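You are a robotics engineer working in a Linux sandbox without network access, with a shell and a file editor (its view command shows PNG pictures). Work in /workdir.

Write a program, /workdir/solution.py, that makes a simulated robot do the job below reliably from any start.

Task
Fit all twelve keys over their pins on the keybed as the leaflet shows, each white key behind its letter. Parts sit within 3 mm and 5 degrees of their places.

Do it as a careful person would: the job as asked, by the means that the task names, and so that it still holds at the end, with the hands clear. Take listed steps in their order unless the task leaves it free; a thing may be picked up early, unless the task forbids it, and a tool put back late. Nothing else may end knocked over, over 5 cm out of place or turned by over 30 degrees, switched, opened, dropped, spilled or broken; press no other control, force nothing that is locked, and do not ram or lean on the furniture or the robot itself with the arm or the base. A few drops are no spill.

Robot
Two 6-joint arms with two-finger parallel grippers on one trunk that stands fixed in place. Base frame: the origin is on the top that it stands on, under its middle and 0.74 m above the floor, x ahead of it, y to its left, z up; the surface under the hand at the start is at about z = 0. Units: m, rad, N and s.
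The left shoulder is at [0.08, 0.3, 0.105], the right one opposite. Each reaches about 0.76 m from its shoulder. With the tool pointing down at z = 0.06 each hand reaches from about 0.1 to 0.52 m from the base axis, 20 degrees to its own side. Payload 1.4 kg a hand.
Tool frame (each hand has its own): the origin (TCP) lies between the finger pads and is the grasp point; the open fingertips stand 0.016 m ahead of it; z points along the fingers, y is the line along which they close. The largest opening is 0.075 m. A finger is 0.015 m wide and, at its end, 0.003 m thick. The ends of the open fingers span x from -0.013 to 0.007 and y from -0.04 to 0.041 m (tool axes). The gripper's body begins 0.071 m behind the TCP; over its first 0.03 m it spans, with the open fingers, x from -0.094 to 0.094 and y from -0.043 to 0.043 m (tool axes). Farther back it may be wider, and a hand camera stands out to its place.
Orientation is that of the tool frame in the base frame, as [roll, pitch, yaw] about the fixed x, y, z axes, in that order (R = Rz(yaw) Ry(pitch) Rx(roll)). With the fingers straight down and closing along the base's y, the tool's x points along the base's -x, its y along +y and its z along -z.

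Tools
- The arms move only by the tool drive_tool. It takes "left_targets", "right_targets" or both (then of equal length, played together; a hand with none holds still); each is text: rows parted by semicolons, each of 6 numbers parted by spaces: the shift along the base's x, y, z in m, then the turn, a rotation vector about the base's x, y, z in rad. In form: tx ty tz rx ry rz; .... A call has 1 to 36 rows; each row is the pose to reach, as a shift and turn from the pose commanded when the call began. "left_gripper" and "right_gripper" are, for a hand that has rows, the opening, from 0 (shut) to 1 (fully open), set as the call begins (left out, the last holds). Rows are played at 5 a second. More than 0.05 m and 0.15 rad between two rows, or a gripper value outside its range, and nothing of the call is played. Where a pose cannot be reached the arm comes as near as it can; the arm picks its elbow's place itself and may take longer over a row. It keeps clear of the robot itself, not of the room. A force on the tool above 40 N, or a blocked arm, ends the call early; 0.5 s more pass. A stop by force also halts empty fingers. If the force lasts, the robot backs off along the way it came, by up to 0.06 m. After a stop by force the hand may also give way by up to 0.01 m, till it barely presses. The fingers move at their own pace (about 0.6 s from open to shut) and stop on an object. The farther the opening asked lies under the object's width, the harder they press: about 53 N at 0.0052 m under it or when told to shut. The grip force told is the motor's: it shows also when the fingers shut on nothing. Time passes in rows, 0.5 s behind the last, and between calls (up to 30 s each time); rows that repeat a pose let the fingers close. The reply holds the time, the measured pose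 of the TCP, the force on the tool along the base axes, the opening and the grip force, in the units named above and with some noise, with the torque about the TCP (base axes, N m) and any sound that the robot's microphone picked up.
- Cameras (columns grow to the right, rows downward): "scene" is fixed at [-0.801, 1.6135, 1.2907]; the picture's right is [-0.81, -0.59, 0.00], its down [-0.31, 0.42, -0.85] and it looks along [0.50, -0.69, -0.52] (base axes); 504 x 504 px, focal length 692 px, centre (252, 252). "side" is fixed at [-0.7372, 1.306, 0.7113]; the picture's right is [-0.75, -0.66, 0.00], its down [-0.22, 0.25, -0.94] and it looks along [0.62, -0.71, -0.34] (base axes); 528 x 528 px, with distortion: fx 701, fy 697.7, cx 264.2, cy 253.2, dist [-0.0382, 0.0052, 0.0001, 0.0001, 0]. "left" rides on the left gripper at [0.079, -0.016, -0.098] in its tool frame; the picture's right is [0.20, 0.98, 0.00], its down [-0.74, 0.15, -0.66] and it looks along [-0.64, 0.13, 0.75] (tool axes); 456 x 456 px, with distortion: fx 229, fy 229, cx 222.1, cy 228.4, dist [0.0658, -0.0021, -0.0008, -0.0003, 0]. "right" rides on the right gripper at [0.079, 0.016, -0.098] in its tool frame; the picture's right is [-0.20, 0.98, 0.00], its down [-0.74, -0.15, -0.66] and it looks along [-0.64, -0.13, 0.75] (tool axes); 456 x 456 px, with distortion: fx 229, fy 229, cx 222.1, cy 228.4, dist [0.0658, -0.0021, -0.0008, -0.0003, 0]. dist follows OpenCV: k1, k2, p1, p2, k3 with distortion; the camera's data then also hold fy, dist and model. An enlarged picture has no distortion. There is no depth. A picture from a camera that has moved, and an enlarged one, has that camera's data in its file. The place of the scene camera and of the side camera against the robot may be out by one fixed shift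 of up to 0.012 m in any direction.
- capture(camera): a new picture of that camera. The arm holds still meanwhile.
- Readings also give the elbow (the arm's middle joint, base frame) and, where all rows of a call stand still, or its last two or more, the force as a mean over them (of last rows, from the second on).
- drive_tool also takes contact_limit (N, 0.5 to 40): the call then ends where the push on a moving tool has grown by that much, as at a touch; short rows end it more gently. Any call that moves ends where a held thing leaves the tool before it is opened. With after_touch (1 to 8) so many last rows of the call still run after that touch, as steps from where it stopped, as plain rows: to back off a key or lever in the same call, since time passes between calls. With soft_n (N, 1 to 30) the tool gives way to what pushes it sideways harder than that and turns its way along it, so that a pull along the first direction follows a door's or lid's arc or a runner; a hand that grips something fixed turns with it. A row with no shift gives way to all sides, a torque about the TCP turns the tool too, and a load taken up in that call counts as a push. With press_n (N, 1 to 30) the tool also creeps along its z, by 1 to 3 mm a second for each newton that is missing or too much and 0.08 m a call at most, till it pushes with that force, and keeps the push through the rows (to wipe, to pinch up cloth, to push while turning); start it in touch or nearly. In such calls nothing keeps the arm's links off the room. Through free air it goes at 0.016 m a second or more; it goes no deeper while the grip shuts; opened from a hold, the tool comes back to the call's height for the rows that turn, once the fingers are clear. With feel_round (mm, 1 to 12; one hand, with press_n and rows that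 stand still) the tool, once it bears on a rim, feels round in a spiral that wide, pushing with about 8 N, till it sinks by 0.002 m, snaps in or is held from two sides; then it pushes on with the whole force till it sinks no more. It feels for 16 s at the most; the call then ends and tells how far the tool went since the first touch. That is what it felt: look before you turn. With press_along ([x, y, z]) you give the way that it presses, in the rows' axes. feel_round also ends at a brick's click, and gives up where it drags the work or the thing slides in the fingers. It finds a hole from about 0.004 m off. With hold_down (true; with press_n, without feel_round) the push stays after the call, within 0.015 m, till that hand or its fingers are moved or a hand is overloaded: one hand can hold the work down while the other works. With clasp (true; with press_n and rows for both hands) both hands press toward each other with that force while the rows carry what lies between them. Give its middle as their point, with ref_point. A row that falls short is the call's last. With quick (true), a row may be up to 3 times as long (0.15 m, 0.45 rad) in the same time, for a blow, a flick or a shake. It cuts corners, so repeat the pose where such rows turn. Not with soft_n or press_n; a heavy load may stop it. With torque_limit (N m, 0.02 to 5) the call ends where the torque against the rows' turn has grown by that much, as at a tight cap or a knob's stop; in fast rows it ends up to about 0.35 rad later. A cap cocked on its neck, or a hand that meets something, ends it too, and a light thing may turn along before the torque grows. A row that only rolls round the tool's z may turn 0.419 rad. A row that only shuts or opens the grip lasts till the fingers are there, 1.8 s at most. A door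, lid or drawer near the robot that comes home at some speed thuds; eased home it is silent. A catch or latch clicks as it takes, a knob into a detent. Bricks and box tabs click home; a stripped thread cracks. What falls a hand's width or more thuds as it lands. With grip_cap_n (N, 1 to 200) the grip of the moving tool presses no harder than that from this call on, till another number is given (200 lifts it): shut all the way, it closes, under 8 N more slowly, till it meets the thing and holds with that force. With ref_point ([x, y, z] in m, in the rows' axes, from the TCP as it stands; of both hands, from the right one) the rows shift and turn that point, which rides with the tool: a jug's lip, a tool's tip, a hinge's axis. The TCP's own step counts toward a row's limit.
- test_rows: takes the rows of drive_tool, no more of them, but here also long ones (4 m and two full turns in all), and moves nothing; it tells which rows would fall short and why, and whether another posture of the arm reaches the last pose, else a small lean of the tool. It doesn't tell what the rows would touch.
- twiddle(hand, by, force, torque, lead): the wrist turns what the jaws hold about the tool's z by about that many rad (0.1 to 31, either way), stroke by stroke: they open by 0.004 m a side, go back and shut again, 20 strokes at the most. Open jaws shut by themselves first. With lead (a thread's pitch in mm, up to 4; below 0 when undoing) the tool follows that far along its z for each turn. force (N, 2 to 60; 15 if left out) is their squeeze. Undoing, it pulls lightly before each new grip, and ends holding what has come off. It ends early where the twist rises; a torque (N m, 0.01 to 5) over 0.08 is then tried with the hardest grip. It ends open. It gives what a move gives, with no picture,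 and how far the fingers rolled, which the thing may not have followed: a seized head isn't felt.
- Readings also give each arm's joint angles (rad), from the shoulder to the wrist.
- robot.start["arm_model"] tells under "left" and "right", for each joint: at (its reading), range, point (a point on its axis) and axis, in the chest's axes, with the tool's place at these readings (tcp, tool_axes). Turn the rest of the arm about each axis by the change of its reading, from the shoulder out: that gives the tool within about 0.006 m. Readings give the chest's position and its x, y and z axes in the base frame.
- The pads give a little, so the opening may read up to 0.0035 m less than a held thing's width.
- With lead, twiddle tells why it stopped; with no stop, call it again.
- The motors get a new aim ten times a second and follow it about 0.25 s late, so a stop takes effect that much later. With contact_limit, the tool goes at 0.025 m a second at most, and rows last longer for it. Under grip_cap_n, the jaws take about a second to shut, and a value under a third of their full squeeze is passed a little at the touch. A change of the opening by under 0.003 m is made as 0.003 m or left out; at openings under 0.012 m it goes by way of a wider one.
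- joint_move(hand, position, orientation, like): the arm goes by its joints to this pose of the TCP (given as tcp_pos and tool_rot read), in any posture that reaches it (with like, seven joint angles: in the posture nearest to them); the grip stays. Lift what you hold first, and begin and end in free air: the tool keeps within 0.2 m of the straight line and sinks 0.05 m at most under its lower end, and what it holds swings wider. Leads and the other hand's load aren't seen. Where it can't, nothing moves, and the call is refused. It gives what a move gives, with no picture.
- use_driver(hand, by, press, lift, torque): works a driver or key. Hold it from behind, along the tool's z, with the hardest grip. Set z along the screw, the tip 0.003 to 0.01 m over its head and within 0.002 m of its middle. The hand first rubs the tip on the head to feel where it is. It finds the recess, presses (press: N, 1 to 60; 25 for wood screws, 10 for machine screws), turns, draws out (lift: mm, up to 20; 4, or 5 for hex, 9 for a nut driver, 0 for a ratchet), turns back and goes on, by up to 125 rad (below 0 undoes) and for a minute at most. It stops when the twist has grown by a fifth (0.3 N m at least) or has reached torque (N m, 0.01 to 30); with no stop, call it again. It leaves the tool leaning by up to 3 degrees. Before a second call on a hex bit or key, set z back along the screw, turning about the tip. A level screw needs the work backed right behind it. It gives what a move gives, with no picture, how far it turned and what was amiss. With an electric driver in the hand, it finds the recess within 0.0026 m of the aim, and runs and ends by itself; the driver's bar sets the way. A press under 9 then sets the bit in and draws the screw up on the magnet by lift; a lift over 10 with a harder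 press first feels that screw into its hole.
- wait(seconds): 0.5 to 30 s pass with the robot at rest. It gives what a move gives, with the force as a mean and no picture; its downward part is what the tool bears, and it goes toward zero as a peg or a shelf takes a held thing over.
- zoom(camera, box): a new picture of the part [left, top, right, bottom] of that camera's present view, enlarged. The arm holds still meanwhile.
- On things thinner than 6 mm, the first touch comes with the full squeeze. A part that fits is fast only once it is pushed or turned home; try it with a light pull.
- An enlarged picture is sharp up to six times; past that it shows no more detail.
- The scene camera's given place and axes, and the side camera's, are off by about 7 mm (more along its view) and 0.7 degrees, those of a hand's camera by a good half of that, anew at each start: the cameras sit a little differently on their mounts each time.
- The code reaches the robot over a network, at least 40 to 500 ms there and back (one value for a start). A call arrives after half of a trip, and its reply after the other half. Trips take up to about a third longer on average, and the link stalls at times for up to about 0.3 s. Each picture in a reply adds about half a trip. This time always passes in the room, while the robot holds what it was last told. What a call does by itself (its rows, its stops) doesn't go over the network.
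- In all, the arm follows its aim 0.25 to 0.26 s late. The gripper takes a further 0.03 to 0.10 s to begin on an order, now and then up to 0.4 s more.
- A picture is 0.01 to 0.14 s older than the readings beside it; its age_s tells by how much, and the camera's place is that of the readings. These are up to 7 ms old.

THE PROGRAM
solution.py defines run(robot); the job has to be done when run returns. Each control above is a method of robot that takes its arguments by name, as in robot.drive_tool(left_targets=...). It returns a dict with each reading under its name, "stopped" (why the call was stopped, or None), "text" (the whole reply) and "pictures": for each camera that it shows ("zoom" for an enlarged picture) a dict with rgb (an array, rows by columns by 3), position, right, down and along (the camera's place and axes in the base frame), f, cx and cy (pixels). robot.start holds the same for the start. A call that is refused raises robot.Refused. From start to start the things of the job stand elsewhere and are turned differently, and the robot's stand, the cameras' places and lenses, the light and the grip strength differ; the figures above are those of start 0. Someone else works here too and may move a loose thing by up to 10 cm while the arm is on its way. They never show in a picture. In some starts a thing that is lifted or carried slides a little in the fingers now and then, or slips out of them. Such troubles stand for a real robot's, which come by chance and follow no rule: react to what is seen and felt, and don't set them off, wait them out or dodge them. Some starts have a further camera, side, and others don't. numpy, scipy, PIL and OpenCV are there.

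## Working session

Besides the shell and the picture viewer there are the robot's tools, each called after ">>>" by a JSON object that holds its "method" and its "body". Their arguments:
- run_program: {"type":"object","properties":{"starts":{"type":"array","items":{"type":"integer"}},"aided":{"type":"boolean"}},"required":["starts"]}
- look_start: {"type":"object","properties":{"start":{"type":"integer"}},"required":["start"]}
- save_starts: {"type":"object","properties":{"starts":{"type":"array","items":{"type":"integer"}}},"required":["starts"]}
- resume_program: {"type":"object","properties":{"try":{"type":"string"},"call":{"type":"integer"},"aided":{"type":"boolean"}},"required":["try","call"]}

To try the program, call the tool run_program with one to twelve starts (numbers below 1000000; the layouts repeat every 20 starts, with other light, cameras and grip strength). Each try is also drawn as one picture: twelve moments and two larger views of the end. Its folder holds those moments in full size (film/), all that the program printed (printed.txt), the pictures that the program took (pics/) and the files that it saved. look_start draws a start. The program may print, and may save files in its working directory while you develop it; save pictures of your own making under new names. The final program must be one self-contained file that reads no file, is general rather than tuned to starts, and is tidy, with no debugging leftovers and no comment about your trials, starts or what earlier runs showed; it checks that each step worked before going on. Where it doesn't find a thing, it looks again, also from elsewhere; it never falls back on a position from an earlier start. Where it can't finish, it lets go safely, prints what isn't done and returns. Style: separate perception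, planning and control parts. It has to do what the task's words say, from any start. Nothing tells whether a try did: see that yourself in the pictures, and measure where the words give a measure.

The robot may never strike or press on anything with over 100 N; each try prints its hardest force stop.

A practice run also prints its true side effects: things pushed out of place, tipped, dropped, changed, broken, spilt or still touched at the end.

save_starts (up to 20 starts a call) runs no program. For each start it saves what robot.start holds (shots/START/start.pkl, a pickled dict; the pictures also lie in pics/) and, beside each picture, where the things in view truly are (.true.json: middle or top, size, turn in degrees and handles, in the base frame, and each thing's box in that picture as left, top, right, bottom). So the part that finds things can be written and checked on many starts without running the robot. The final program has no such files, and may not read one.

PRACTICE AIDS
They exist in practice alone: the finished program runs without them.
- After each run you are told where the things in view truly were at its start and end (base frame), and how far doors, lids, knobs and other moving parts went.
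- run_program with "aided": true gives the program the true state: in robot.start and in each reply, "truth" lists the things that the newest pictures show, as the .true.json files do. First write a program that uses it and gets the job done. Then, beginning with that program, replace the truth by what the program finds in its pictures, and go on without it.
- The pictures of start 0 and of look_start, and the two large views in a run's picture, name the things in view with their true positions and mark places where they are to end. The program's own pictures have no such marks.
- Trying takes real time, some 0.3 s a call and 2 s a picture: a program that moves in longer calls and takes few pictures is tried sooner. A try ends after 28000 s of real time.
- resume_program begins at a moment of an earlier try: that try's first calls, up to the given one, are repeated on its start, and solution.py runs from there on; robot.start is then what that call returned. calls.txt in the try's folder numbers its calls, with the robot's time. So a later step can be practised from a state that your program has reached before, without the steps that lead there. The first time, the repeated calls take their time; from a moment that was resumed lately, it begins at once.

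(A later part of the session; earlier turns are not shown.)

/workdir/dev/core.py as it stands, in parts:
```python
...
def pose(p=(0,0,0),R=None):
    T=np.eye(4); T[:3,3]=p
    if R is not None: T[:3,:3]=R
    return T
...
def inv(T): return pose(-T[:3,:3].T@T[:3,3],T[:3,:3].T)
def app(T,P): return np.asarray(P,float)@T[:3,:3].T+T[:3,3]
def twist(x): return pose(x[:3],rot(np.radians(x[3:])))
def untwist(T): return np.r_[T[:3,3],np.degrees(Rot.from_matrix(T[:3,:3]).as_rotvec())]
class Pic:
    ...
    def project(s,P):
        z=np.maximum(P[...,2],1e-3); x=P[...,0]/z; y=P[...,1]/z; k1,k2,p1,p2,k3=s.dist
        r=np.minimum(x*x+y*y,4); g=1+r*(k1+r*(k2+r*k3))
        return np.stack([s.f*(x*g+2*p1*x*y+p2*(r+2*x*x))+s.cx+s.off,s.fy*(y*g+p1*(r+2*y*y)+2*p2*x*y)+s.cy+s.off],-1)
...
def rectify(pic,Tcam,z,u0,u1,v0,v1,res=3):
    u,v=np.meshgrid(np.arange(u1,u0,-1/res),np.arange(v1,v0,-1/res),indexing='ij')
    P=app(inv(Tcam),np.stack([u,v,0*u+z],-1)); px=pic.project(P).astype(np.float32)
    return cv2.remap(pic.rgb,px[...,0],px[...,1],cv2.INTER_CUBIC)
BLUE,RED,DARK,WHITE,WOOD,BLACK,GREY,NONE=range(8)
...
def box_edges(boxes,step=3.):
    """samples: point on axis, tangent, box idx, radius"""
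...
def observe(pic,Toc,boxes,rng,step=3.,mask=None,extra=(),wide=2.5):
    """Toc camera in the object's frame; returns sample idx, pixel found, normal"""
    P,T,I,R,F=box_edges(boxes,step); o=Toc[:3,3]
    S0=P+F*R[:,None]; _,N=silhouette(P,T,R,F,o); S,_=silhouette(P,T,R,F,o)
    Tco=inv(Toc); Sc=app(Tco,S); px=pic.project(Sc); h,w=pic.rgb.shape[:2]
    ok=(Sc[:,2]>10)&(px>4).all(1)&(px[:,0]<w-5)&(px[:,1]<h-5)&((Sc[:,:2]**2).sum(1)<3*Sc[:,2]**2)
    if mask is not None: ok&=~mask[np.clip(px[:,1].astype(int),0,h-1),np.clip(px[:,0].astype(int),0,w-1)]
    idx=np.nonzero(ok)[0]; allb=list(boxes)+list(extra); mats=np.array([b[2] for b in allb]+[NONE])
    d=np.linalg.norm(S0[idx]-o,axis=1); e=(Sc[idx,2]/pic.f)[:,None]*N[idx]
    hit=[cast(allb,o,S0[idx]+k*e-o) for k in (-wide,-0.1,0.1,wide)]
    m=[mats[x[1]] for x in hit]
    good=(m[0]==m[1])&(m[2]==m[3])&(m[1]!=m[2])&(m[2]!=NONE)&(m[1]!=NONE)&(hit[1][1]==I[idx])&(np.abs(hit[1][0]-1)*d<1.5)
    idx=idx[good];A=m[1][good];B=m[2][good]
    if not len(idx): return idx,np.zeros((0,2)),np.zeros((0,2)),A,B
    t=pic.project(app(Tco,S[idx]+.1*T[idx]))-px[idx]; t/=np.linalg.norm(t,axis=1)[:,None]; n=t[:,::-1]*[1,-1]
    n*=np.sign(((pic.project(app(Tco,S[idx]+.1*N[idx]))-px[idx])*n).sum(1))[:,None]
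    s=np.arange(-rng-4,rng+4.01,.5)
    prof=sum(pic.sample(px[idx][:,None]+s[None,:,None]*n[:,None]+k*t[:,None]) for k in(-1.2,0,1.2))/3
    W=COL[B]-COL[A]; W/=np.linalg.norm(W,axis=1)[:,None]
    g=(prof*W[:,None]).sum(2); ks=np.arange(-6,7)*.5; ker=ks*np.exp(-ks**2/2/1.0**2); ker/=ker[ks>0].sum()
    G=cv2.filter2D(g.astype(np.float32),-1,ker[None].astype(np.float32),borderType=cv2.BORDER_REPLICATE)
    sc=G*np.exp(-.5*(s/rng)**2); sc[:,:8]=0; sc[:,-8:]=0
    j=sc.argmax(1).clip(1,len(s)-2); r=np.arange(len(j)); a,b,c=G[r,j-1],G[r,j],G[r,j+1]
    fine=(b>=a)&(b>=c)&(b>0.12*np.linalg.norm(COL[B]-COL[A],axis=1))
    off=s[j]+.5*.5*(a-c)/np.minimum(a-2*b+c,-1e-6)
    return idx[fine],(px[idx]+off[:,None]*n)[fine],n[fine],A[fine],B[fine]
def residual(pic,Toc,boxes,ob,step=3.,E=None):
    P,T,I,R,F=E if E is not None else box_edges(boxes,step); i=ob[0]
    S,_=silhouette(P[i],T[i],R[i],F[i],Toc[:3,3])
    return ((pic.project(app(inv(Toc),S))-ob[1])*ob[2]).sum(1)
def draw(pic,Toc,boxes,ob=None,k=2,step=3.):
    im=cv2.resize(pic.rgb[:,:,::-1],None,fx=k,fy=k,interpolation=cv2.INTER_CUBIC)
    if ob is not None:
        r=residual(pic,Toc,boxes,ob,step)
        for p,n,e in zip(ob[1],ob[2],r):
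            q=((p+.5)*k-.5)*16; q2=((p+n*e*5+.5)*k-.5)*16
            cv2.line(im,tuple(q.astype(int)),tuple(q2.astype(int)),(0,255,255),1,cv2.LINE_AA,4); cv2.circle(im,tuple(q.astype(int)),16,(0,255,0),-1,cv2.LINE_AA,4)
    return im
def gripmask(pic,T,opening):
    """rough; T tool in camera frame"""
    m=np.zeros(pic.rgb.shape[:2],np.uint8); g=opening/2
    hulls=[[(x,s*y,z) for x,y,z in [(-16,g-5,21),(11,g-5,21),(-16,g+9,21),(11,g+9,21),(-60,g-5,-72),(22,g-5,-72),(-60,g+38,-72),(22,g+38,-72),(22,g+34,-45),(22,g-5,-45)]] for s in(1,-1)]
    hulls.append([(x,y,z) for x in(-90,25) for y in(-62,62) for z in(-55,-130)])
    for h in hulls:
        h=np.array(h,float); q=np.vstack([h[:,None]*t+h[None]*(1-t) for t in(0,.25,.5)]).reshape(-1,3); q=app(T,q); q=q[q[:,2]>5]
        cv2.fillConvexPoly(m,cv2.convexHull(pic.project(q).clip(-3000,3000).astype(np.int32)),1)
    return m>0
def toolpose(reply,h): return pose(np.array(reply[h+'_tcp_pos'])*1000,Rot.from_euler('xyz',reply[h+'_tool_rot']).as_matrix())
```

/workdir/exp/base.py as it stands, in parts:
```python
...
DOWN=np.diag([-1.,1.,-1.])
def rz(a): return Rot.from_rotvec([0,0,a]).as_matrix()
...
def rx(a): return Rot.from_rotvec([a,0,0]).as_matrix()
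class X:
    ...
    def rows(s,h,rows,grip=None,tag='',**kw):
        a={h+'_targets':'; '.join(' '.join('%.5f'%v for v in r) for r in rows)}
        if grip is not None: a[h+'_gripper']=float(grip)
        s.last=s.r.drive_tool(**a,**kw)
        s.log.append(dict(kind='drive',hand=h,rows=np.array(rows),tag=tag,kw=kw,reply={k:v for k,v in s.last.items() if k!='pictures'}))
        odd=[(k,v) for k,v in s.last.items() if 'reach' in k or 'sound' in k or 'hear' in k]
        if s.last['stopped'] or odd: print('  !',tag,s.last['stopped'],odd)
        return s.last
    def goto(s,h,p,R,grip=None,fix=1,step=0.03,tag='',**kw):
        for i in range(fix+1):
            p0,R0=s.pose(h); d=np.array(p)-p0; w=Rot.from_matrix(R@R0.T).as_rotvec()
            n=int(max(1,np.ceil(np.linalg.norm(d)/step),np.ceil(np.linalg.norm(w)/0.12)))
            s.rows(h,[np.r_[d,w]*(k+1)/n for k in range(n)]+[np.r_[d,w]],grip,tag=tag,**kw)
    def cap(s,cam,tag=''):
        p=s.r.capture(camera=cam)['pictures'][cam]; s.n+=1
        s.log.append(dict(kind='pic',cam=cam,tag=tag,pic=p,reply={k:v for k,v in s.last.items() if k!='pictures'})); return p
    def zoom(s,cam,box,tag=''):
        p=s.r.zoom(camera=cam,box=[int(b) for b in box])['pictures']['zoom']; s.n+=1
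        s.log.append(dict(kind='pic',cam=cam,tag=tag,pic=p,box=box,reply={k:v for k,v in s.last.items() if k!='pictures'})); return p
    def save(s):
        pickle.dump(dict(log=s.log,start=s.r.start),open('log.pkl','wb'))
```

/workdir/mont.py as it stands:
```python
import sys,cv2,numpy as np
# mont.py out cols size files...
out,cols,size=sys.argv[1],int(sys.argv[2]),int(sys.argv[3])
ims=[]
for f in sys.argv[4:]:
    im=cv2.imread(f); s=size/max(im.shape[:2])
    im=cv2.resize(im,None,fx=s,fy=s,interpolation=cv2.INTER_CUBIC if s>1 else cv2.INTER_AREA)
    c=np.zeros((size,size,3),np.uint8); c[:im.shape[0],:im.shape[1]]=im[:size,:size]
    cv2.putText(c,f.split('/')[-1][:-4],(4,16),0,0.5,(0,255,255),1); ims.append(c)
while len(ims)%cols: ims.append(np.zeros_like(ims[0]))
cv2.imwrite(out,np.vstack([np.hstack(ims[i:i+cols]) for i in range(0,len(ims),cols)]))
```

```bash
cd /workdir; python3 - <<'EOF'
import re
s=open('dev/core.py').read()
a=s.index('def gripmask'); b=s.index('def toolpose')
s=s[:a]+'''def gripmask(pic,T,opening,pad=3.):
    """T tool in camera frame"""
    m=np.zeros(pic.rgb.shape[:2],np.uint8); g=opening/2
    hulls=[[(x,s*y,z) for x,y,z in [(2+pad,g-pad,18+pad),(2+pad,g+3+pad,18+pad),(-3,g-pad,18),(2+pad,g+25+pad,-50),(2+pad,g+25+pad,-70),(2+pad,g-pad,-70),(-70,g-pad,-62)]] for s in(1,-1)]
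    hulls.append([(x,y,z) for x in(-90,4) for y in(-55,55) for z in(-60,-130)])
    for h in hulls:
        h=np.array(h,float); q=np.vstack([h[:,None]*t+h[None]*(1-t) for t in(0,.25,.5)]).reshape(-1,3); q=app(T,q); q=q[q[:,2]>5]
        cv2.fillConvexPoly(m,cv2.convexHull(pic.project(q).clip(-3000,3000).astype(np.int32)),1)
    return m>0
'''+s[b:]
open('dev/core.py','w').write(s)
EOF
cat > dev/ba1.py <<'EOF'
import sys; sys.path.insert(0,'dev')
from core import *
import pickle,json
from scipy.optimize import least_squares
P0=dict(hb=12,hc=32,vi=85,us=-80,ws=27,ubk=92,wbk=36,rf0=-64,rf1=-47,rm0=-21,rm1=-4,rb0=66,rb1=82,wr=19,r=1.0,uc0=-101,uc1=101,vo=104)
def bed(P):
    P=type('P',(),P); n=lambda a,b,c:(a,b,c)
    B=[([-101,-104,0],[101,104,P.hb],DARK,0.3,(50,50,2)),
       ([P.uc0,P.vi,P.hb],[P.uc1,P.vo,P.hc],RED,P.r,(60,6,5)),([P.uc0,-P.vo,P.hb],[P.uc1,-P.vi,P.hc],RED,P.r,(60,6,5)),
       ([P.uc0,-P.vi,P.hb],[P.us,P.vi,P.ws],RED,P.r,(4,50,2)),([P.ubk,-P.vi,P.hb],[P.uc1,P.vi,P.wbk],RED,P.r,(2,50,2))]
    for a,b in((P.rf0,P.rf1),(P.rm0,P.rm1),(P.rb0,P.rb1)):
        B.append(([a,-P.vi,P.hb],[b,P.vi,P.wr],RED,0.2,(4,50,1)))
    return B
BOARD=[([-212,-450,-12],[138,450,0],BLUE,0)]
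views=[]
for run,sel in (('003',None),('004',(0,9,12,20))):
    L=pickle.load(open(f'runs/{run}_start6/log.pkl','rb')); vs=[]
    for e in L['log']:
        if e['kind']!='pic': continue
        p=Pic(e['pic']); p.mask=gripmask(p,inv(p.T)@toolpose(e['reply'],'left'),e['reply']['left_opening']*1000)
        if 'box' not in e: vs.append(dict(pics=[],T0=inv(pose([382,70,12]))@p.T,tag=run+e['tag'],reply=e['reply']))
        vs[-1]['pics'].append(p)
    views+=vs if sel is None else [vs[i] for i in sel]
def fitpose(v,B,rngs,pics=None):
    E=box_edges(B)
    for rng in rngs:
        ps=pics or v['pics']; obs=[observe(p,v['T'],B,rng*p.f/229,mask=p.mask,extra=BOARD) for p in ps]
        f=lambda x:np.concatenate([residual(p,twist(x)@v['T'],B,o,E=E)*229/p.f for p,o in zip(ps,obs) if len(o[0])]+[x*0.05])
        s=least_squares(f,np.zeros(6),loss='cauchy',f_scale=max(.3,rng/5)); v['T']=twist(s.x)@v['T']
    return s
if __name__=='__main__':
  P=dict(P0); keys=[k for k in P if k not in('uc0','uc1','vo')]
  for v in views:
    v['T']=twist(np.array([0,5,5,0,0,-3.]))@v['T0']; s=fitpose(v,bed(P),[20,14,8,5],v['pics'][:1]); print(v['tag'],len(s.fun),np.median(np.abs(s.fun)))
  for rng in (6,5,3,2,1.5):
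    B=bed(P); obs=[[observe(p,v['T'],B,rng*p.f/229,mask=p.mask,extra=BOARD) for p in v['pics']] for v in views]
    def f(x):
        B=bed({**P,**dict(zip(keys,x))}); E=box_edges(B); r=[]
        for i,v in enumerate(views):
            T=twist(x[len(keys)+6*i:][:6])@v['T']
            r+=[residual(p,T,B,o,E=E)*229/p.f for p,o in zip(v['pics'],obs[i]) if len(o[0])]
        return np.concatenate(r+[(x[:len(keys)]-[P0[k] for k in keys])*.05])
    s=least_squares(f,np.r_[[P[k] for k in keys],np.zeros(6*len(views))],loss='cauchy',f_scale=rng/6,max_nfev=12)
    P.update(zip(keys,s.x))
    for i,v in enumerate(views): v['T']=twist(s.x[len(keys)+6*i:][:6])@v['T']
    print({k:round(float(x),2) for k,x in P.items()},np.median(np.abs(s.fun)))
  pickle.dump((P,[v['T'] for v in views]),open('dev/ba1.pkl','wb'))
  ims=[]
  for i in (0,1,3,4,6,7,8,9,10):
    v=views[i]; ims.append(draw(v['pics'][0],v['T'],bed(P),obs[i][0],k=1.5)[:480])
  for v in views: print(v['tag'],untwist(inv(v['T0'])@v['T']),v['T'][:3,3]-v['T0'][:3,3],untwist(v['T']@inv(v['T0']))[3:])
  cv2.imwrite('pics/m.png',np.vstack([np.hstack(ims[:3]),np.hstack(ims[3:6]),np.hstack(ims[6:9])]))
EOF
time python3 dev/ba1.py
```

```text
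003v0 373 0.29311802407118887
003v1 334 0.302213936297047
003v2 324 0.3739590311973856
003v3 317 0.45612297223737075
003v4 225 0.44625830359629126
003v5 160 0.30769339103164967
003v6 200 0.33359988454916556
003v7 339 0.7816320318433373
003v8 247 0.2901601052484094
004s 368 0.34061508976690175
004ax0_1 365 0.3640704149409748
004ax0_7 361 0.31238177449785454
004ax2_7 378 0.34349287285466434
{'hb': 13.56, 'hc': 31.61, 'vi': 85.27, 'us': -79.33, 'ws': 24.37, 'ubk': 92.44, 'wbk': 29.59, 'rf0': -64.09, 'rf1': -46.3, 'rm0': -21.16, 'rm1': -3.04, 'rb0': 64.47, 'rb1': 82.82, 'wr': 19.62, 'r': 0.06, 'uc0': -101.0, 'uc1': 101.0, 'vo': 104.0} 0.1414467786399431
{'hb': 13.67, 'hc': 31.31, 'vi': 85.18, 'us': -79.14, 'ws': 24.26, 'ubk': 92.28, 'wbk': 31.28, 'rf0': -63.98, 'rf1': -46.09, 'rm0': -21.11, 'rm1': -2.84, 'rb0': 64.33, 'rb1': 82.82, 'wr': 19.44, 'r': -0.06, 'uc0': -101.0, 'uc1': 101.0, 'vo': 104.0} 0.13459195009664252
{'hb': 13.32, 'hc': 30.61, 'vi': 84.85, 'us': -79.18, 'ws': 24.35, 'ubk': 91.66, 'wbk': 30.01, 'rf0': -64.11, 'rf1': -46.22, 'rm0': -21.3, 'rm1': -3.13, 'rb0': 63.9, 'rb1': 82.25, 'wr': 19.13, 'r': 0.19, 'uc0': -101.0, 'uc1': 101.0, 'vo': 104.0} 0.10768717810063735
{'hb': 13.04, 'hc': 30.11, 'vi': 84.75, 'us': -79.22, 'ws': 24.29, 'ubk': 91.44, 'wbk': 29.32, 'rf0': -64.18, 'rf1': -46.3, 'rm0': -21.39, 'rm1': -3.29, 'rb0': 63.7, 'rb1': 81.95, 'wr': 18.91, 'r': 0.21, 'uc0': -101.0, 'uc1': 101.0, 'vo': 104.0} 0.08392506293482492
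{'hb': 12.86, 'hc': 29.99, 'vi': 84.7, 'us': -79.19, 'ws': 24.24, 'ubk': 91.41, 'wbk': 29.18, 'rf0': -64.18, 'rf1': -46.27, 'rm0': -21.36, 'rm1': -3.27, 'rb0': 63.72, 'rb1': 81.96, 'wr': 18.72, 'r': 0.34, 'uc0': -101.0, 'uc1': 101.0, 'vo': 104.0} 0.0687982607872868
003v0 [ 5.67 -1.64 -2.81 -0.56 -0.74  3.39] [-4.17  4.93  1.03] [ 1.76 -0.22 -3.03]
003v1 [ 6.03 -2.4  -1.99 -0.69 -0.76  3.56] [-4.28  5.27 -0.09] [ 1.87 -0.32 -3.18]
003v2 [ 6.1  -2.87 -0.5  -1.01 -0.71  3.48] [-3.67  5.47 -1.5 ] [ 1.91 -0.63 -3.09]
003v3 [ 5.92 -2.76 -1.67 -0.82 -0.77  3.7 ] [-4.3   5.16 -0.55] [ 1.97 -0.43 -3.29]
003v4 [ 6.31 -2.27  0.72 -1.23 -0.7   3.45] [-2.48  5.94 -2.04] [ 1.94 -0.86 -3.06]
003v5 [ 3.47  0.56 -1.11 -0.73 -0.51  3.43] [-0.41  3.34  1.51] [ 0.58 -0.35 -3.48]
003v6 [ 4.79  2.16 -0.86 -0.15 -0.22  3.23] [2.21 4.55 1.65] [ 1.04 -0.27 -3.06]
003v7 [ 8.65  3.58 -3.09  1.83 -2.02  2.52] [8.61 1.08 4.68] [ 1.82  0.23 -3.22]
003v8 [ 6.78 -6.5  -3.02 -1.79 -1.23  3.25] [-9.15 -3.13 -1.95] [ 2.12  0.28 -3.27]
004s [ 6.44 -1.96 -1.72 -0.66 -0.86  3.47] [-3.87  5.77  0.03] [ 1.73 -0.31 -3.19]
004ax0_1 [ 5.88 -2.48 -1.71 -0.7  -0.86  3.52] [-4.14  5.14 -0.31] [ 1.76 -0.33 -3.23]
004ax0_7 [ 5.39 -2.87 -2.24 -0.67 -0.88  3.58] [-4.68  4.52 -0.19] [ 1.79 -0.3  -3.28]
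004ax2_7 [ 6.03 -2.36 -1.55 -0.64 -0.74  3.48] [-3.98  5.33 -0.34] [ 1.8  -0.26 -3.13]
real	0m40.510s
user	0m48.580s
sys	0m0.607s
```

View /workdir/pics/m.png

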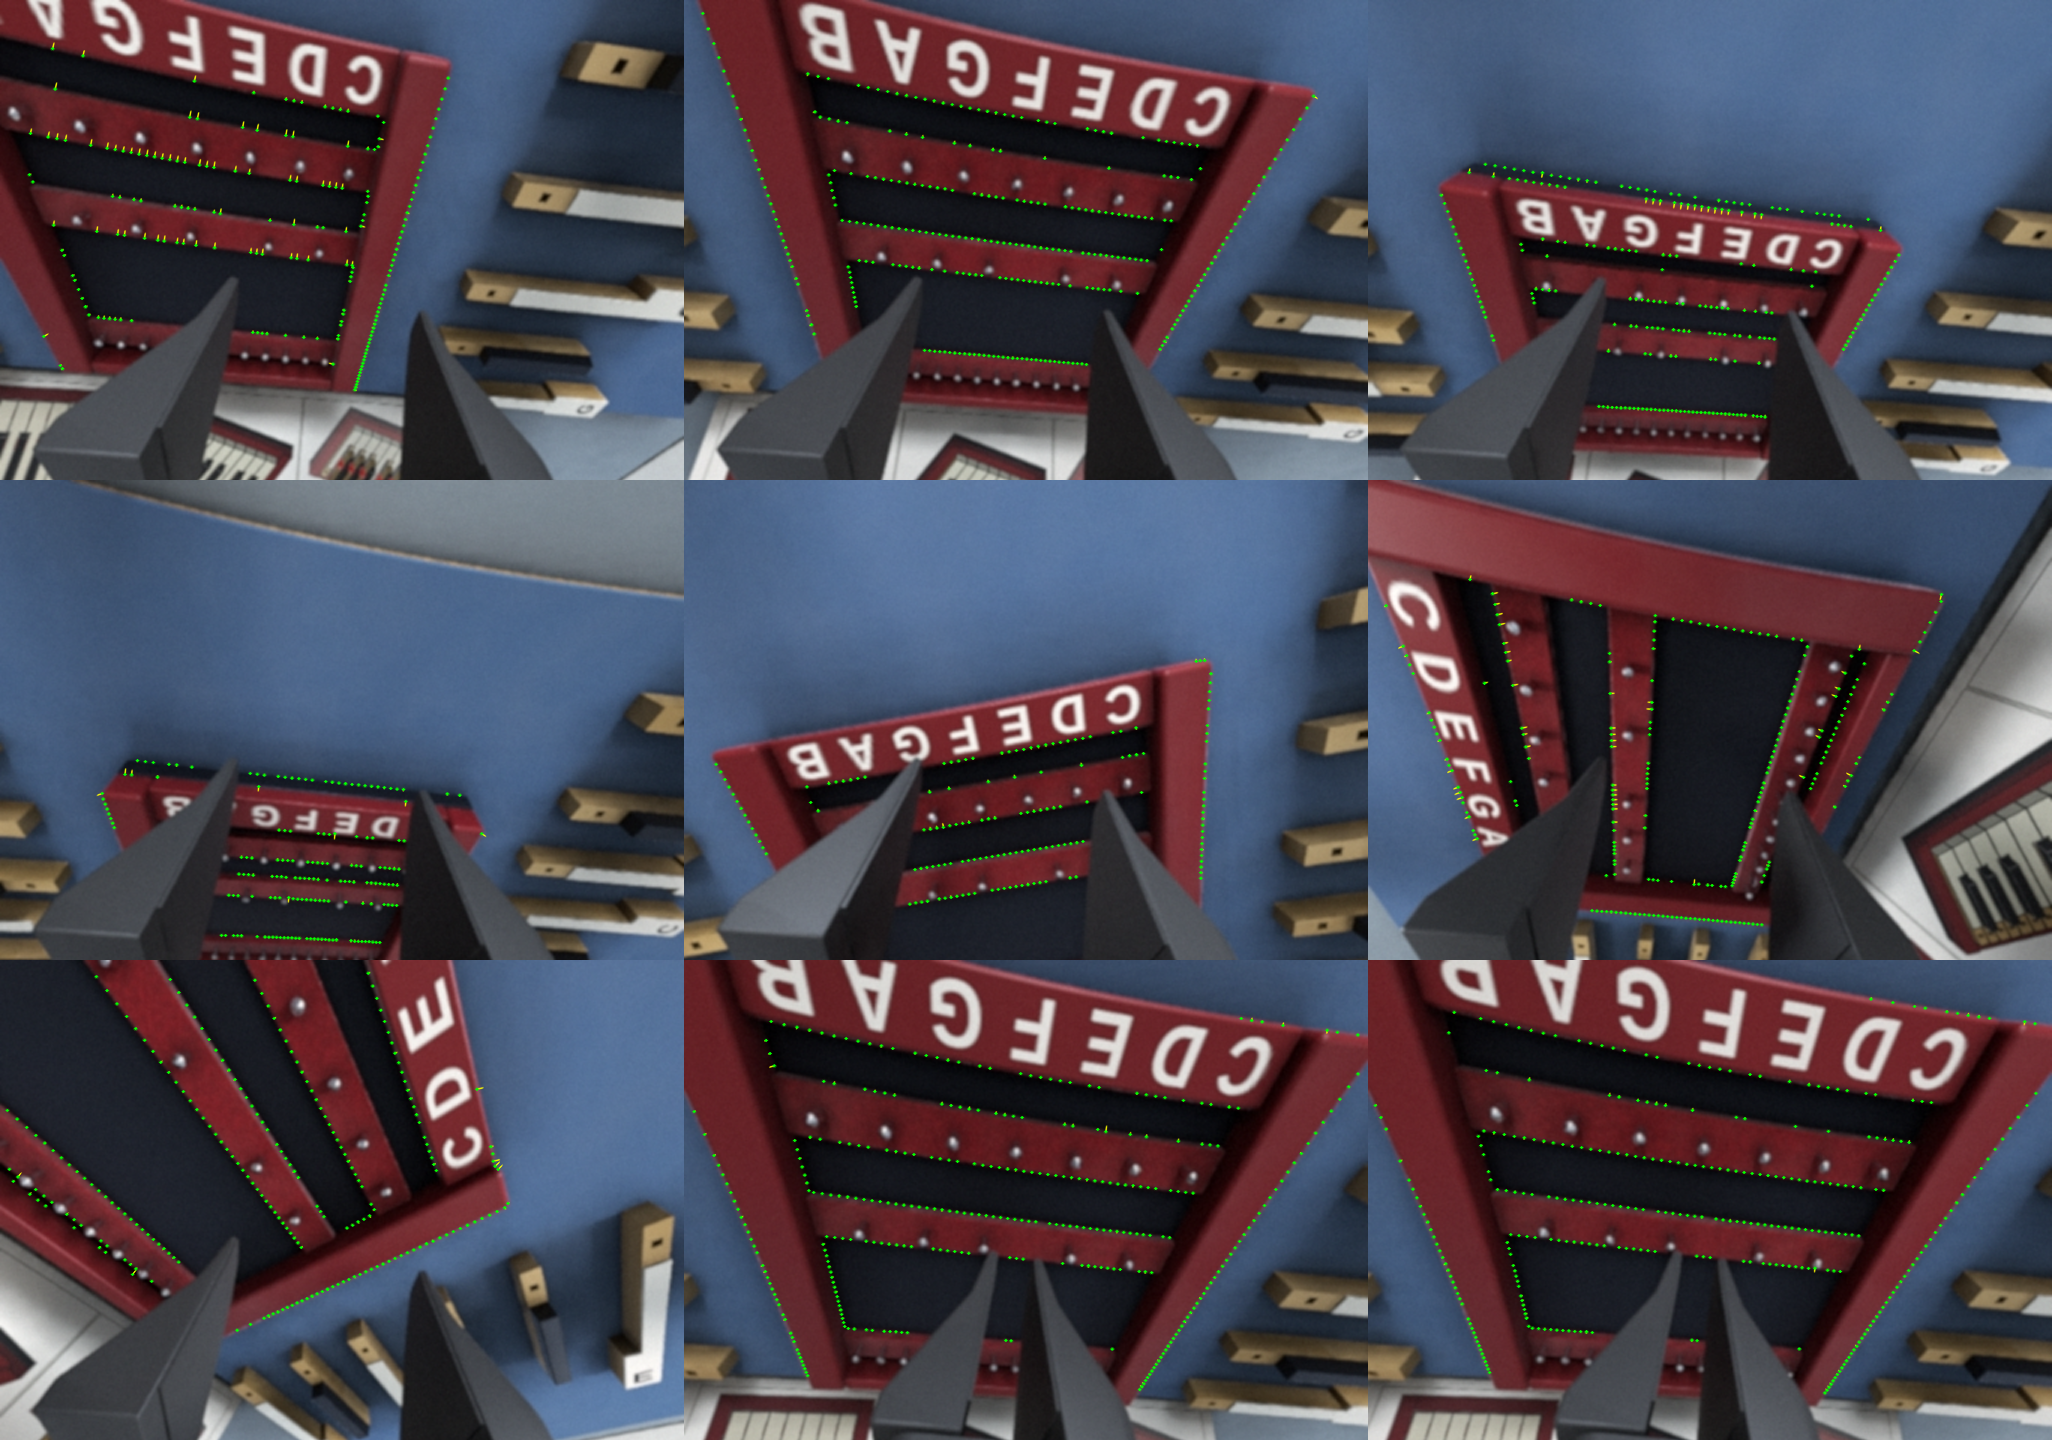

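```bash
cd /workdir; python3 - <<'EOF'
s=open('dev/core.py').read()
s=s.replace("&(np.abs(hit[1][0]-1)*d<1.5)","&((hit[2][0]-1)*d>-1.5)")
s=s.replace("b>0.12*np","b>0.10*np")
open('dev/core.py','w').write(s)
s=open('dev/ba1.py').read()
s=s.replace("P0=dict(hb=12,hc=32,vi=85,us=-80,ws=27,ubk=92,wbk=36,rf0=-64,rf1=-47,rm0=-21,rm1=-4,rb0=66,rb1=82,wr=19,r=1.0,","P0=dict(hb=12,hc=30,vi=84.5,us=-79,ws=24,ubk=91,wbk=29,rf0=-64,rf1=-46,rm0=-21,rm1=-3,rb0=64,rb1=82,wr=18.5,r=1.0,us0=-101,wf=13,fs=0,")
s=s.replace("([P.uc0,-P.vi,P.hb],[P.us,","([P.us0,-P.vi,P.hb],[P.us,")
s=s.replace("B.append(([a,-P.vi,P.hb],[b,P.vi,P.wr],RED,0.2,(4,50,1)))","B.append(([a,-P.vi,P.wf],[b,P.vi,P.wr],RED,0.2,(4,50,1)))")
s=s.replace("for rng in (6,5,3,2,1.5):","for rng in (4,3,2,2,1.5,1.5):")
s=s.replace("r+=[residual(p,T,B,o,E=E)*229/p.f","r+=[residual(p,T@np.diag([1,1,1,1.]),B,o,E=E)*229/p.f")
s=s.replace("max_nfev=12","max_nfev=25,x_scale='jac'")
open('dev/ba1.py','w').write(s)
EOF
time python3 dev/ba1.py
```

```text
003v0 389 0.1413225867612389
003v1 375 0.13540896438462274
003v2 361 0.18171388933866503
003v3 340 0.18869602063756225
003v4 267 0.28591069873676833
003v5 135 0.27571021192510375
003v6 208 0.16570059674586016
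003v7 393 0.309967916375457
003v8 303 0.34697790022025404
004s 378 0.22792129687172116
004ax0_1 363 0.22995341011456946
004ax0_7 370 0.2194988290091856
004ax2_7 370 0.21325712624460236
{'hb': 12.27, 'hc': 31.79, 'vi': 84.62, 'us': -79.16, 'ws': 25.31, 'ubk': 91.15, 'wbk': 30.83, 'rf0': -64.38, 'rf1': -46.38, 'rm0': -21.73, 'rm1': -3.35, 'rb0': 63.18, 'rb1': 81.8, 'wr': 19.32, 'r': 2.08, 'us0': -101.38, 'wf': 13.99, 'fs': 0.0, 'uc0': -101.0, 'uc1': 101.0, 'vo': 104.0} 0.13738041440948118
{'hb': 12.52, 'hc': 32.11, 'vi': 84.67, 'us': -79.18, 'ws': 25.62, 'ubk': 91.29, 'wbk': 31.31, 'rf0': -64.35, 'rf1': -46.32, 'rm0': -21.55, 'rm1': -3.22, 'rb0': 63.56, 'rb1': 82.09, 'wr': 19.36, 'r': 2.05, 'us0': -101.39, 'wf': 13.86, 'fs': -0.0, 'uc0': -101.0, 'uc1': 101.0, 'vo': 104.0} 0.11324848140535226
{'hb': 13.0, 'hc': 32.06, 'vi': 84.65, 'us': -79.33, 'ws': 25.78, 'ubk': 91.18, 'wbk': 31.15, 'rf0': -64.46, 'rf1': -46.44, 'rm0': -21.56, 'rm1': -3.35, 'rb0': 63.6, 'rb1': 81.96, 'wr': 19.52, 'r': 1.76, 'us0': -101.49, 'wf': 13.82, 'fs': -0.0, 'uc0': -101.0, 'uc1': 101.0, 'vo': 104.0} 0.08980889933526717
{'hb': 13.11, 'hc': 32.16, 'vi': 84.66, 'us': -79.36, 'ws': 25.84, 'ubk': 91.21, 'wbk': 31.27, 'rf0': -64.49, 'rf1': -46.45, 'rm0': -21.57, 'rm1': -3.35, 'rb0': 63.64, 'rb1': 82.06, 'wr': 19.58, 'r': 1.74, 'us0': -101.5, 'wf': 13.87, 'fs': -0.0, 'uc0': -101.0, 'uc1': 101.0, 'vo': 104.0} 0.0863955861747342
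{'hb': 13.37, 'hc': 31.96, 'vi': 84.65, 'us': -79.45, 'ws': 25.82, 'ubk': 91.14, 'wbk': 30.96, 'rf0': -64.56, 'rf1': -46.55, 'rm0': -21.65, 'rm1': -3.47, 'rb0': 63.54, 'rb1': 81.87, 'wr': 19.7, 'r': 1.45, 'us0': -101.54, 'wf': 13.94, 'fs': 0.0, 'uc0': -101.0, 'uc1': 101.0, 'vo': 104.0} 0.07228281857822211
{'hb': 13.64, 'hc': 31.97, 'vi': 84.7, 'us': -79.5, 'ws': 25.8, 'ubk': 91.24, 'wbk': 30.98, 'rf0': -64.59, 'rf1': -46.56, 'rm0': -21.65, 'rm1': -3.47, 'rb0': 63.58, 'rb1': 81.94, 'wr': 19.8, 'r': 1.2, 'us0': -101.58, 'wf': 14.03, 'fs': 0.0, 'uc0': -101.0, 'uc1': 101.0, 'vo': 104.0} 0.07134894631426064
003v0 [ 5.71 -1.11 -4.17 -0.59 -0.73  3.39] [-4.66  4.87  2.41] [ 1.77 -0.24 -3.03]
003v1 [ 6.26 -1.84 -3.35 -0.71 -0.79  3.55] [-4.79  5.4   1.31] [ 1.84 -0.34 -3.19]
003v2 [ 6.41 -2.07 -2.02 -0.97 -0.76  3.47] [-4.13  5.69  0.18] [ 1.86 -0.6  -3.12]
003v3 [ 5.99 -2.37 -3.05 -0.86 -0.75  3.69] [-4.92  5.11  0.75] [ 1.99 -0.47 -3.28]
003v4 [ 7.39 -1.2  -2.01 -1.07 -0.74  3.47] [-3.66  6.79  0.73] [ 1.9 -0.7 -3.1]
003v5 [14.47  2.64 -1.48 -0.6  -0.51  3.46] [-0.58 14.39  3.36] [ 0.56 -0.22 -3.5 ]
003v6 [ 5.39  2.04 -2.23 -0.23 -0.39  3.22] [1.65 5.22 2.87] [ 0.87 -0.34 -3.12]
003v7 [ 8.41  4.45 -4.28  1.8  -2.03  2.58] [8.34 1.16 6.16] [ 1.8   0.19 -3.28]
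003v8 [ 7.65 -5.58 -3.52 -1.75 -1.4   3.18] [-9.76 -2.41 -0.96] [ 2.01  0.15 -3.33]
004s [ 6.33 -1.29 -3.08 -0.64 -0.82  3.49] [-4.22  5.58  1.49] [ 1.76 -0.28 -3.17]
004ax0_1 [ 5.85 -1.85 -3.05 -0.69 -0.83  3.53] [-4.53  5.02  1.12] [ 1.79 -0.32 -3.22]
004ax0_7 [ 5.38 -2.22 -3.58 -0.66 -0.85  3.58] [-5.06  4.42  1.25] [ 1.81 -0.29 -3.26]
004ax2_7 [ 6.29 -1.78 -2.83 -0.66 -0.78  3.48] [-4.42  5.5   1.02] [ 1.77 -0.28 -3.15]
real	0m42.918s
user	0m50.917s
sys	0m0.520s
```

```bash
cd /workdir; cat > dev/rect1.py <<'EOF'
import sys; sys.path.insert(0,'dev')
from ba1 import *
P,Ts=pickle.load(open('dev/ba1.pkl','rb'))
out=[]
for i,j in ((1,1),(1,2),(2,1),(0,2)):
    out.append(rectify(views[i]['pics'][j],Ts[i],P['ws'],-106,-70,-108,108,7))
cv2.imwrite('pics/m.png',np.vstack(out)[:,:,::-1])
EOF
python3 dev/rect1.py
```

```text
(no output)
```

View /workdir/pics/m.png

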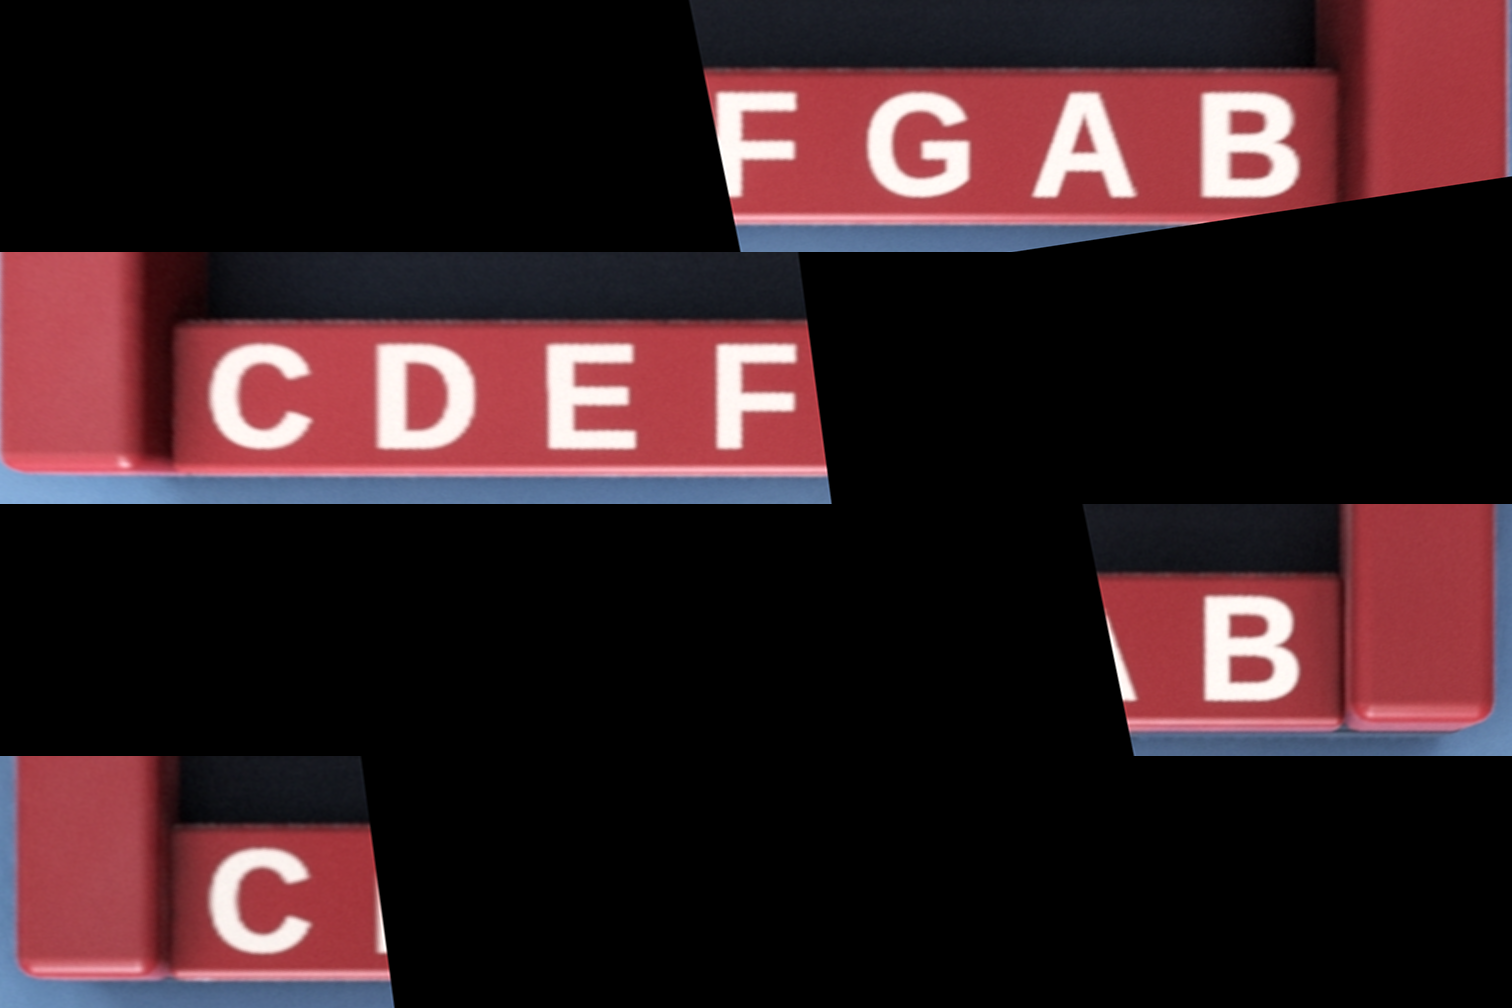

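```bash
cd /workdir; cat > exp/e3.py <<'EOF'
def box_at(x,cam,P,size):
    p=x.lastpic; q=np.array([p['right'],p['down'],p['along']])@(np.array(P)-p['position'])
    n=q[:2]/q[2]; n=n*(1+.0658*n@n); c=np.clip(n*229+[222,228],size/2,456-size/2)
    return [c[0]-size/2,c[1]-size/2,c[0]+size/2,c[1]+size/2]
def run(robot):
    x=X(robot)
    try:
        for h,sg,yk in (('left',1,0.318),('right',-1,-0.178)):
            R=rz(-sg*np.pi/2)@DOWN
            for i,xs in enumerate((0.25,0.355,0.45)):
                x.goto(h,[xs,yk+sg*0.02,0.085],R,grip=1,fix=0); x.lastpic=x.cap(h,f'{h}{i}')
                for b in ([20,0,250,230],[200,0,430,230],[120,100,330,310]): x.zoom(h,b,f'{h}{i}')
            for i,xs in enumerate((0.27,0.39)):
                x.goto(h,[xs,yk-sg*0.01,0.10],DOWN,grip=1,fix=0); x.lastpic=x.cap(h,f'{h}s{i}')
                for b in ([20,0,250,230],[200,0,430,230]): x.zoom(h,b,f'{h}s{i}')
        h='left'; R=rz(-np.pi/2+0.05)@DOWN
        x.goto(h,[0.388,0.335,0.09],R,grip=0.55); x.cap(h,'pre')
        x.goto(h,[0.388,0.335,0.042],R); x.cap(h,'down')
        x.rows(h,[np.zeros(6)]*6,grip=0); print(x.last['text']); x.cap(h,'shut')
        x.goto(h,[0.388,0.335,0.11],R); x.cap(h,'held'); x.zoom(h,[110,0,340,230],'held')
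        x.goto(h,[0.35,0.16,0.12],DOWN,fix=0)
        x.goto(h,[0.35,0.08,0.13],rx(-1.15)@DOWN,fix=0); print(x.last['text'])
        x.goto('right',[0.33,-0.13,0.12],DOWN,fix=0)
        x.goto('right',[0.35,-0.06,0.11],rx(1.2)@DOWN,fix=0); print(x.last['text'])
        x.lastpic=x.cap('right','under')
        p=x.pose(h)[0]
        for dx,sz in ((-0.04,150),(-0.04,76),(0.085,120),(0.085,76)): x.zoom('right',box_at(x,'right',p+[dx,-0.02,-0.008],sz),'under')
        x.cap('scene');x.cap('side')
    finally:
        x.save()
EOF
cat exp/base.py exp/e3.py > solution.py
```

```text
(no output)
```

>>> {"method": "run_program", "body": {"starts": [6]}}

```text
start 6: the program ran to its end; ended at 50 s after 69 calls; force stops 0; side effects: keys c is still touched; picture: runs/005_start6/film.png
truly, at the start (base frame, m): white piano key middle [0.385, 0.318, 0.022], turned -180.0 degrees; white piano key middle [0.33, -0.178, 0.022], turned 0.0 degrees; white piano key middle [0.22, 0.318, 0.022], turned -180.0 degrees; white piano key middle [0.44, -0.178, 0.022], turned 0.0 degrees; white piano key middle [0.495, 0.318, 0.022], turned -180.0 degrees; white piano key middle [0.33, 0.318, 0.022], turned -180.0 degrees; white piano key middle [0.275, -0.178, 0.022], turned 0.0 degrees; black piano key middle [0.275, 0.293, 0.028], turned -180.0 degrees; black piano key middle [0.44, 0.293, 0.028], turned -180.0 degrees; black piano key middle [0.22, -0.153, 0.028], turned 0.0 degrees; black piano key middle [0.385, -0.153, 0.028], turned 0.0 degrees; black piano key middle [0.495, -0.153, 0.028], turned 0.0 degrees; keybed frame middle [0.382, 0.07, 0.03], turned -90.0 degrees; keybed kit board middle [0.345, 0.07, 0.006], turned -90.0 degrees; keybed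 leaflet middle [0.63, 0.07, 0.133], turned -90.0 degrees; address label middle [0.32, -0.66, 0.075], turned -90.0 degrees
truly, at the end (base frame, m): white piano key middle [0.369, 0.056, 0.116], turned -92.0 degrees; white piano key middle [0.33, -0.177, 0.022], turned 0.0 degrees; white piano key middle [0.22, 0.318, 0.022], turned -180.0 degrees; white piano key middle [0.44, -0.177, 0.022], turned 0.0 degrees; white piano key middle [0.495, 0.318, 0.022], turned -180.0 degrees; white piano key middle [0.332, 0.388, 0.022], turned 180.0 degrees; white piano key middle [0.275, -0.177, 0.022], turned 0.0 degrees; black piano key middle [0.275, 0.293, 0.028], turned -180.0 degrees; black piano key middle [0.44, 0.293, 0.028], turned -180.0 degrees; black piano key middle [0.22, -0.153, 0.028], turned 0.0 degrees; black piano key middle [0.385, -0.153, 0.028], turned 0.0 degrees; black piano key middle [0.495, -0.153, 0.028], turned 0.0 degrees; keybed frame middle [0.382, 0.07, 0.03], turned -90.0 degrees; keybed kit board middle [0.345, 0.07, 0.006], turned -90.0 degrees; keybed leaflet middle [0.63, 0.07, 0.133], turned -90.0 degrees; computer kit board middle [0.32, 0.04, -0.254], turned -90.0 degrees
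time_s: 36.5
left_tcp_pos: [0.3883, 0.3349, 0.0426]
left_tool_rot: [3.136, 0.002, 1.623]
left_wrist_force: [0.4, -0.1, 1.5]
left_mean force: [0.36, -0.25, 0.99]
left_ft_torque: [-0.02, -0.03, 0.02]
left_opening: 0.011
left_grasp_force: 59.0
left_joint angles: [0.026, 0.265, 0.0, 1.857, 1.014, 1.571, -1.492]
left_elbow: [0.1491, 0.298, 0.36]
right_tcp_pos: [0.389, -0.1657, 0.1014]
right_tool_rot: [3.133, 0.007, 3.14]
right_wrist_force: [-2.2, -0.7, 0.1]
right_mean force: [-2.77, -0.48, -0.9]
right_ft_torque: [-0.03, -0.05, -0.06]
right_opening: 0.0749
right_grasp_force: 0.0
right_joint angles: [0.342, 0.48, 0.0, 1.321, 1.332, 1.564, 0.346]
right_elbow: [0.194, -0.2521, 0.3389]
left joints allow a turn about the tool's z of: [0.524, -3.665]
chest position: [-0.0001, 0.0002, 0.1051]
chest axes: [[1.0, 0.0, 0.0], [0.0, 1.0, 0.0], [0.0, 0.0, 1.0]]
time_s: 45.4
left_tcp_pos: [0.3517, 0.0793, 0.1276]
left_tool_rot: [-2.009, -0.007, -3.138]
left_wrist_force: [1.6, -0.4, -0.7]
left_ft_torque: [0.05, -0.03, -0.01]
left_opening: 0.011
left_grasp_force: 59.5
left_joint angles: [0.206, 0.229, 0.0, 1.974, 0.527, 0.482, 0.466]
left_elbow: [0.1382, 0.2838, 0.3621]
right_tcp_pos: [0.3892, -0.1658, 0.1014]
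right_tool_rot: [3.133, 0.007, 3.14]
right_wrist_force: [-1.8, -0.7, -0.5]
right_ft_torque: [0.01, 0.01, -0.04]
right_opening: 0.0749
right_grasp_force: 0.1
right_joint angles: [0.342, 0.48, 0.0, 1.319, 1.332, 1.564, 0.346]
right_elbow: [0.194, -0.2521, 0.3389]
left joints allow a turn about the tool's z of: [2.618, -1.571]
chest position: [-0.0001, 0.0002, 0.1051]
chest axes: [[1.0, 0.0, 0.0], [0.0, 1.0, 0.0], [0.0, 0.0, 1.0]]
time_s: 49.6
left_tcp_pos: [0.3516, 0.0793, 0.1275]
left_tool_rot: [-2.009, -0.009, -3.138]
left_wrist_force: [2.9, -0.9, -0.6]
left_ft_torque: [0.01, -0.01, -0.03]
left_opening: 0.011
left_grasp_force: 58.6
left_joint angles: [0.206, 0.229, 0.0, 1.974, 0.527, 0.482, 0.466]
left_elbow: [0.1382, 0.2838, 0.3621]
right_tcp_pos: [0.3505, -0.06, 0.1107]
right_tool_rot: [1.953, 0.012, 3.138]
right_wrist_force: [-1.5, 1.3, -0.4]
right_ft_torque: [0.01, -0.06, -0.01]
right_opening: 0.0749
right_grasp_force: 0.1
right_joint angles: [0.251, 0.25, 0.0, 2.08, 0.243, 0.459, 0.606]
right_elbow: [0.143, -0.2792, 0.361]
right joints allow a turn about the tool's z of: [1.396, -2.793]
chest position: [-0.0001, 0.0002, 0.1051]
chest axes: [[1.0, 0.0, 0.0], [0.0, 1.0, 0.0], [0.0, 0.0, 1.0]]
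```

```bash
cd /workdir; P=runs/005_start6/pics; ls $P | grep png | tr '\n' ' '; python3 mont.py pics/m.png 5 380 $(ls $P/*_left.png $P/*_right.png | grep -v 000_); python3 mont.py pics/m2.png 3 600 $(ls $P/*_zoom.png | tail -5) $(ls $P/*_side.png | tail -1)
```

```text
000_left.png 000_right.png 000_scene.png 000_side.png 002_left.png 003_zoom.png 004_zoom.png 005_zoom.png 008_left.png 009_zoom.png 010_zoom.png 011_zoom.png 013_left.png 014_zoom.png 015_zoom.png 016_zoom.png 019_left.png 020_zoom.png 021_zoom.png 023_left.png 024_zoom.png 025_zoom.png 028_right.png 029_zoom.png 030_zoom.png 031_zoom.png 033_right.png 034_zoom.png 035_zoom.png 036_zoom.png 038_right.png 039_zoom.png 040_zoom.png 041_zoom.png 044_right.png 045_zoom.png 046_zoom.png 048_right.png 049_zoom.png 050_zoom.png 054_left.png 057_left.png 060_left.png 063_left.png 064_zoom.png 071_right.png 072_zoom.png 073_zoom.png 074_zoom.png 075_zoom.png 076_scene.png 077_side.png 
```

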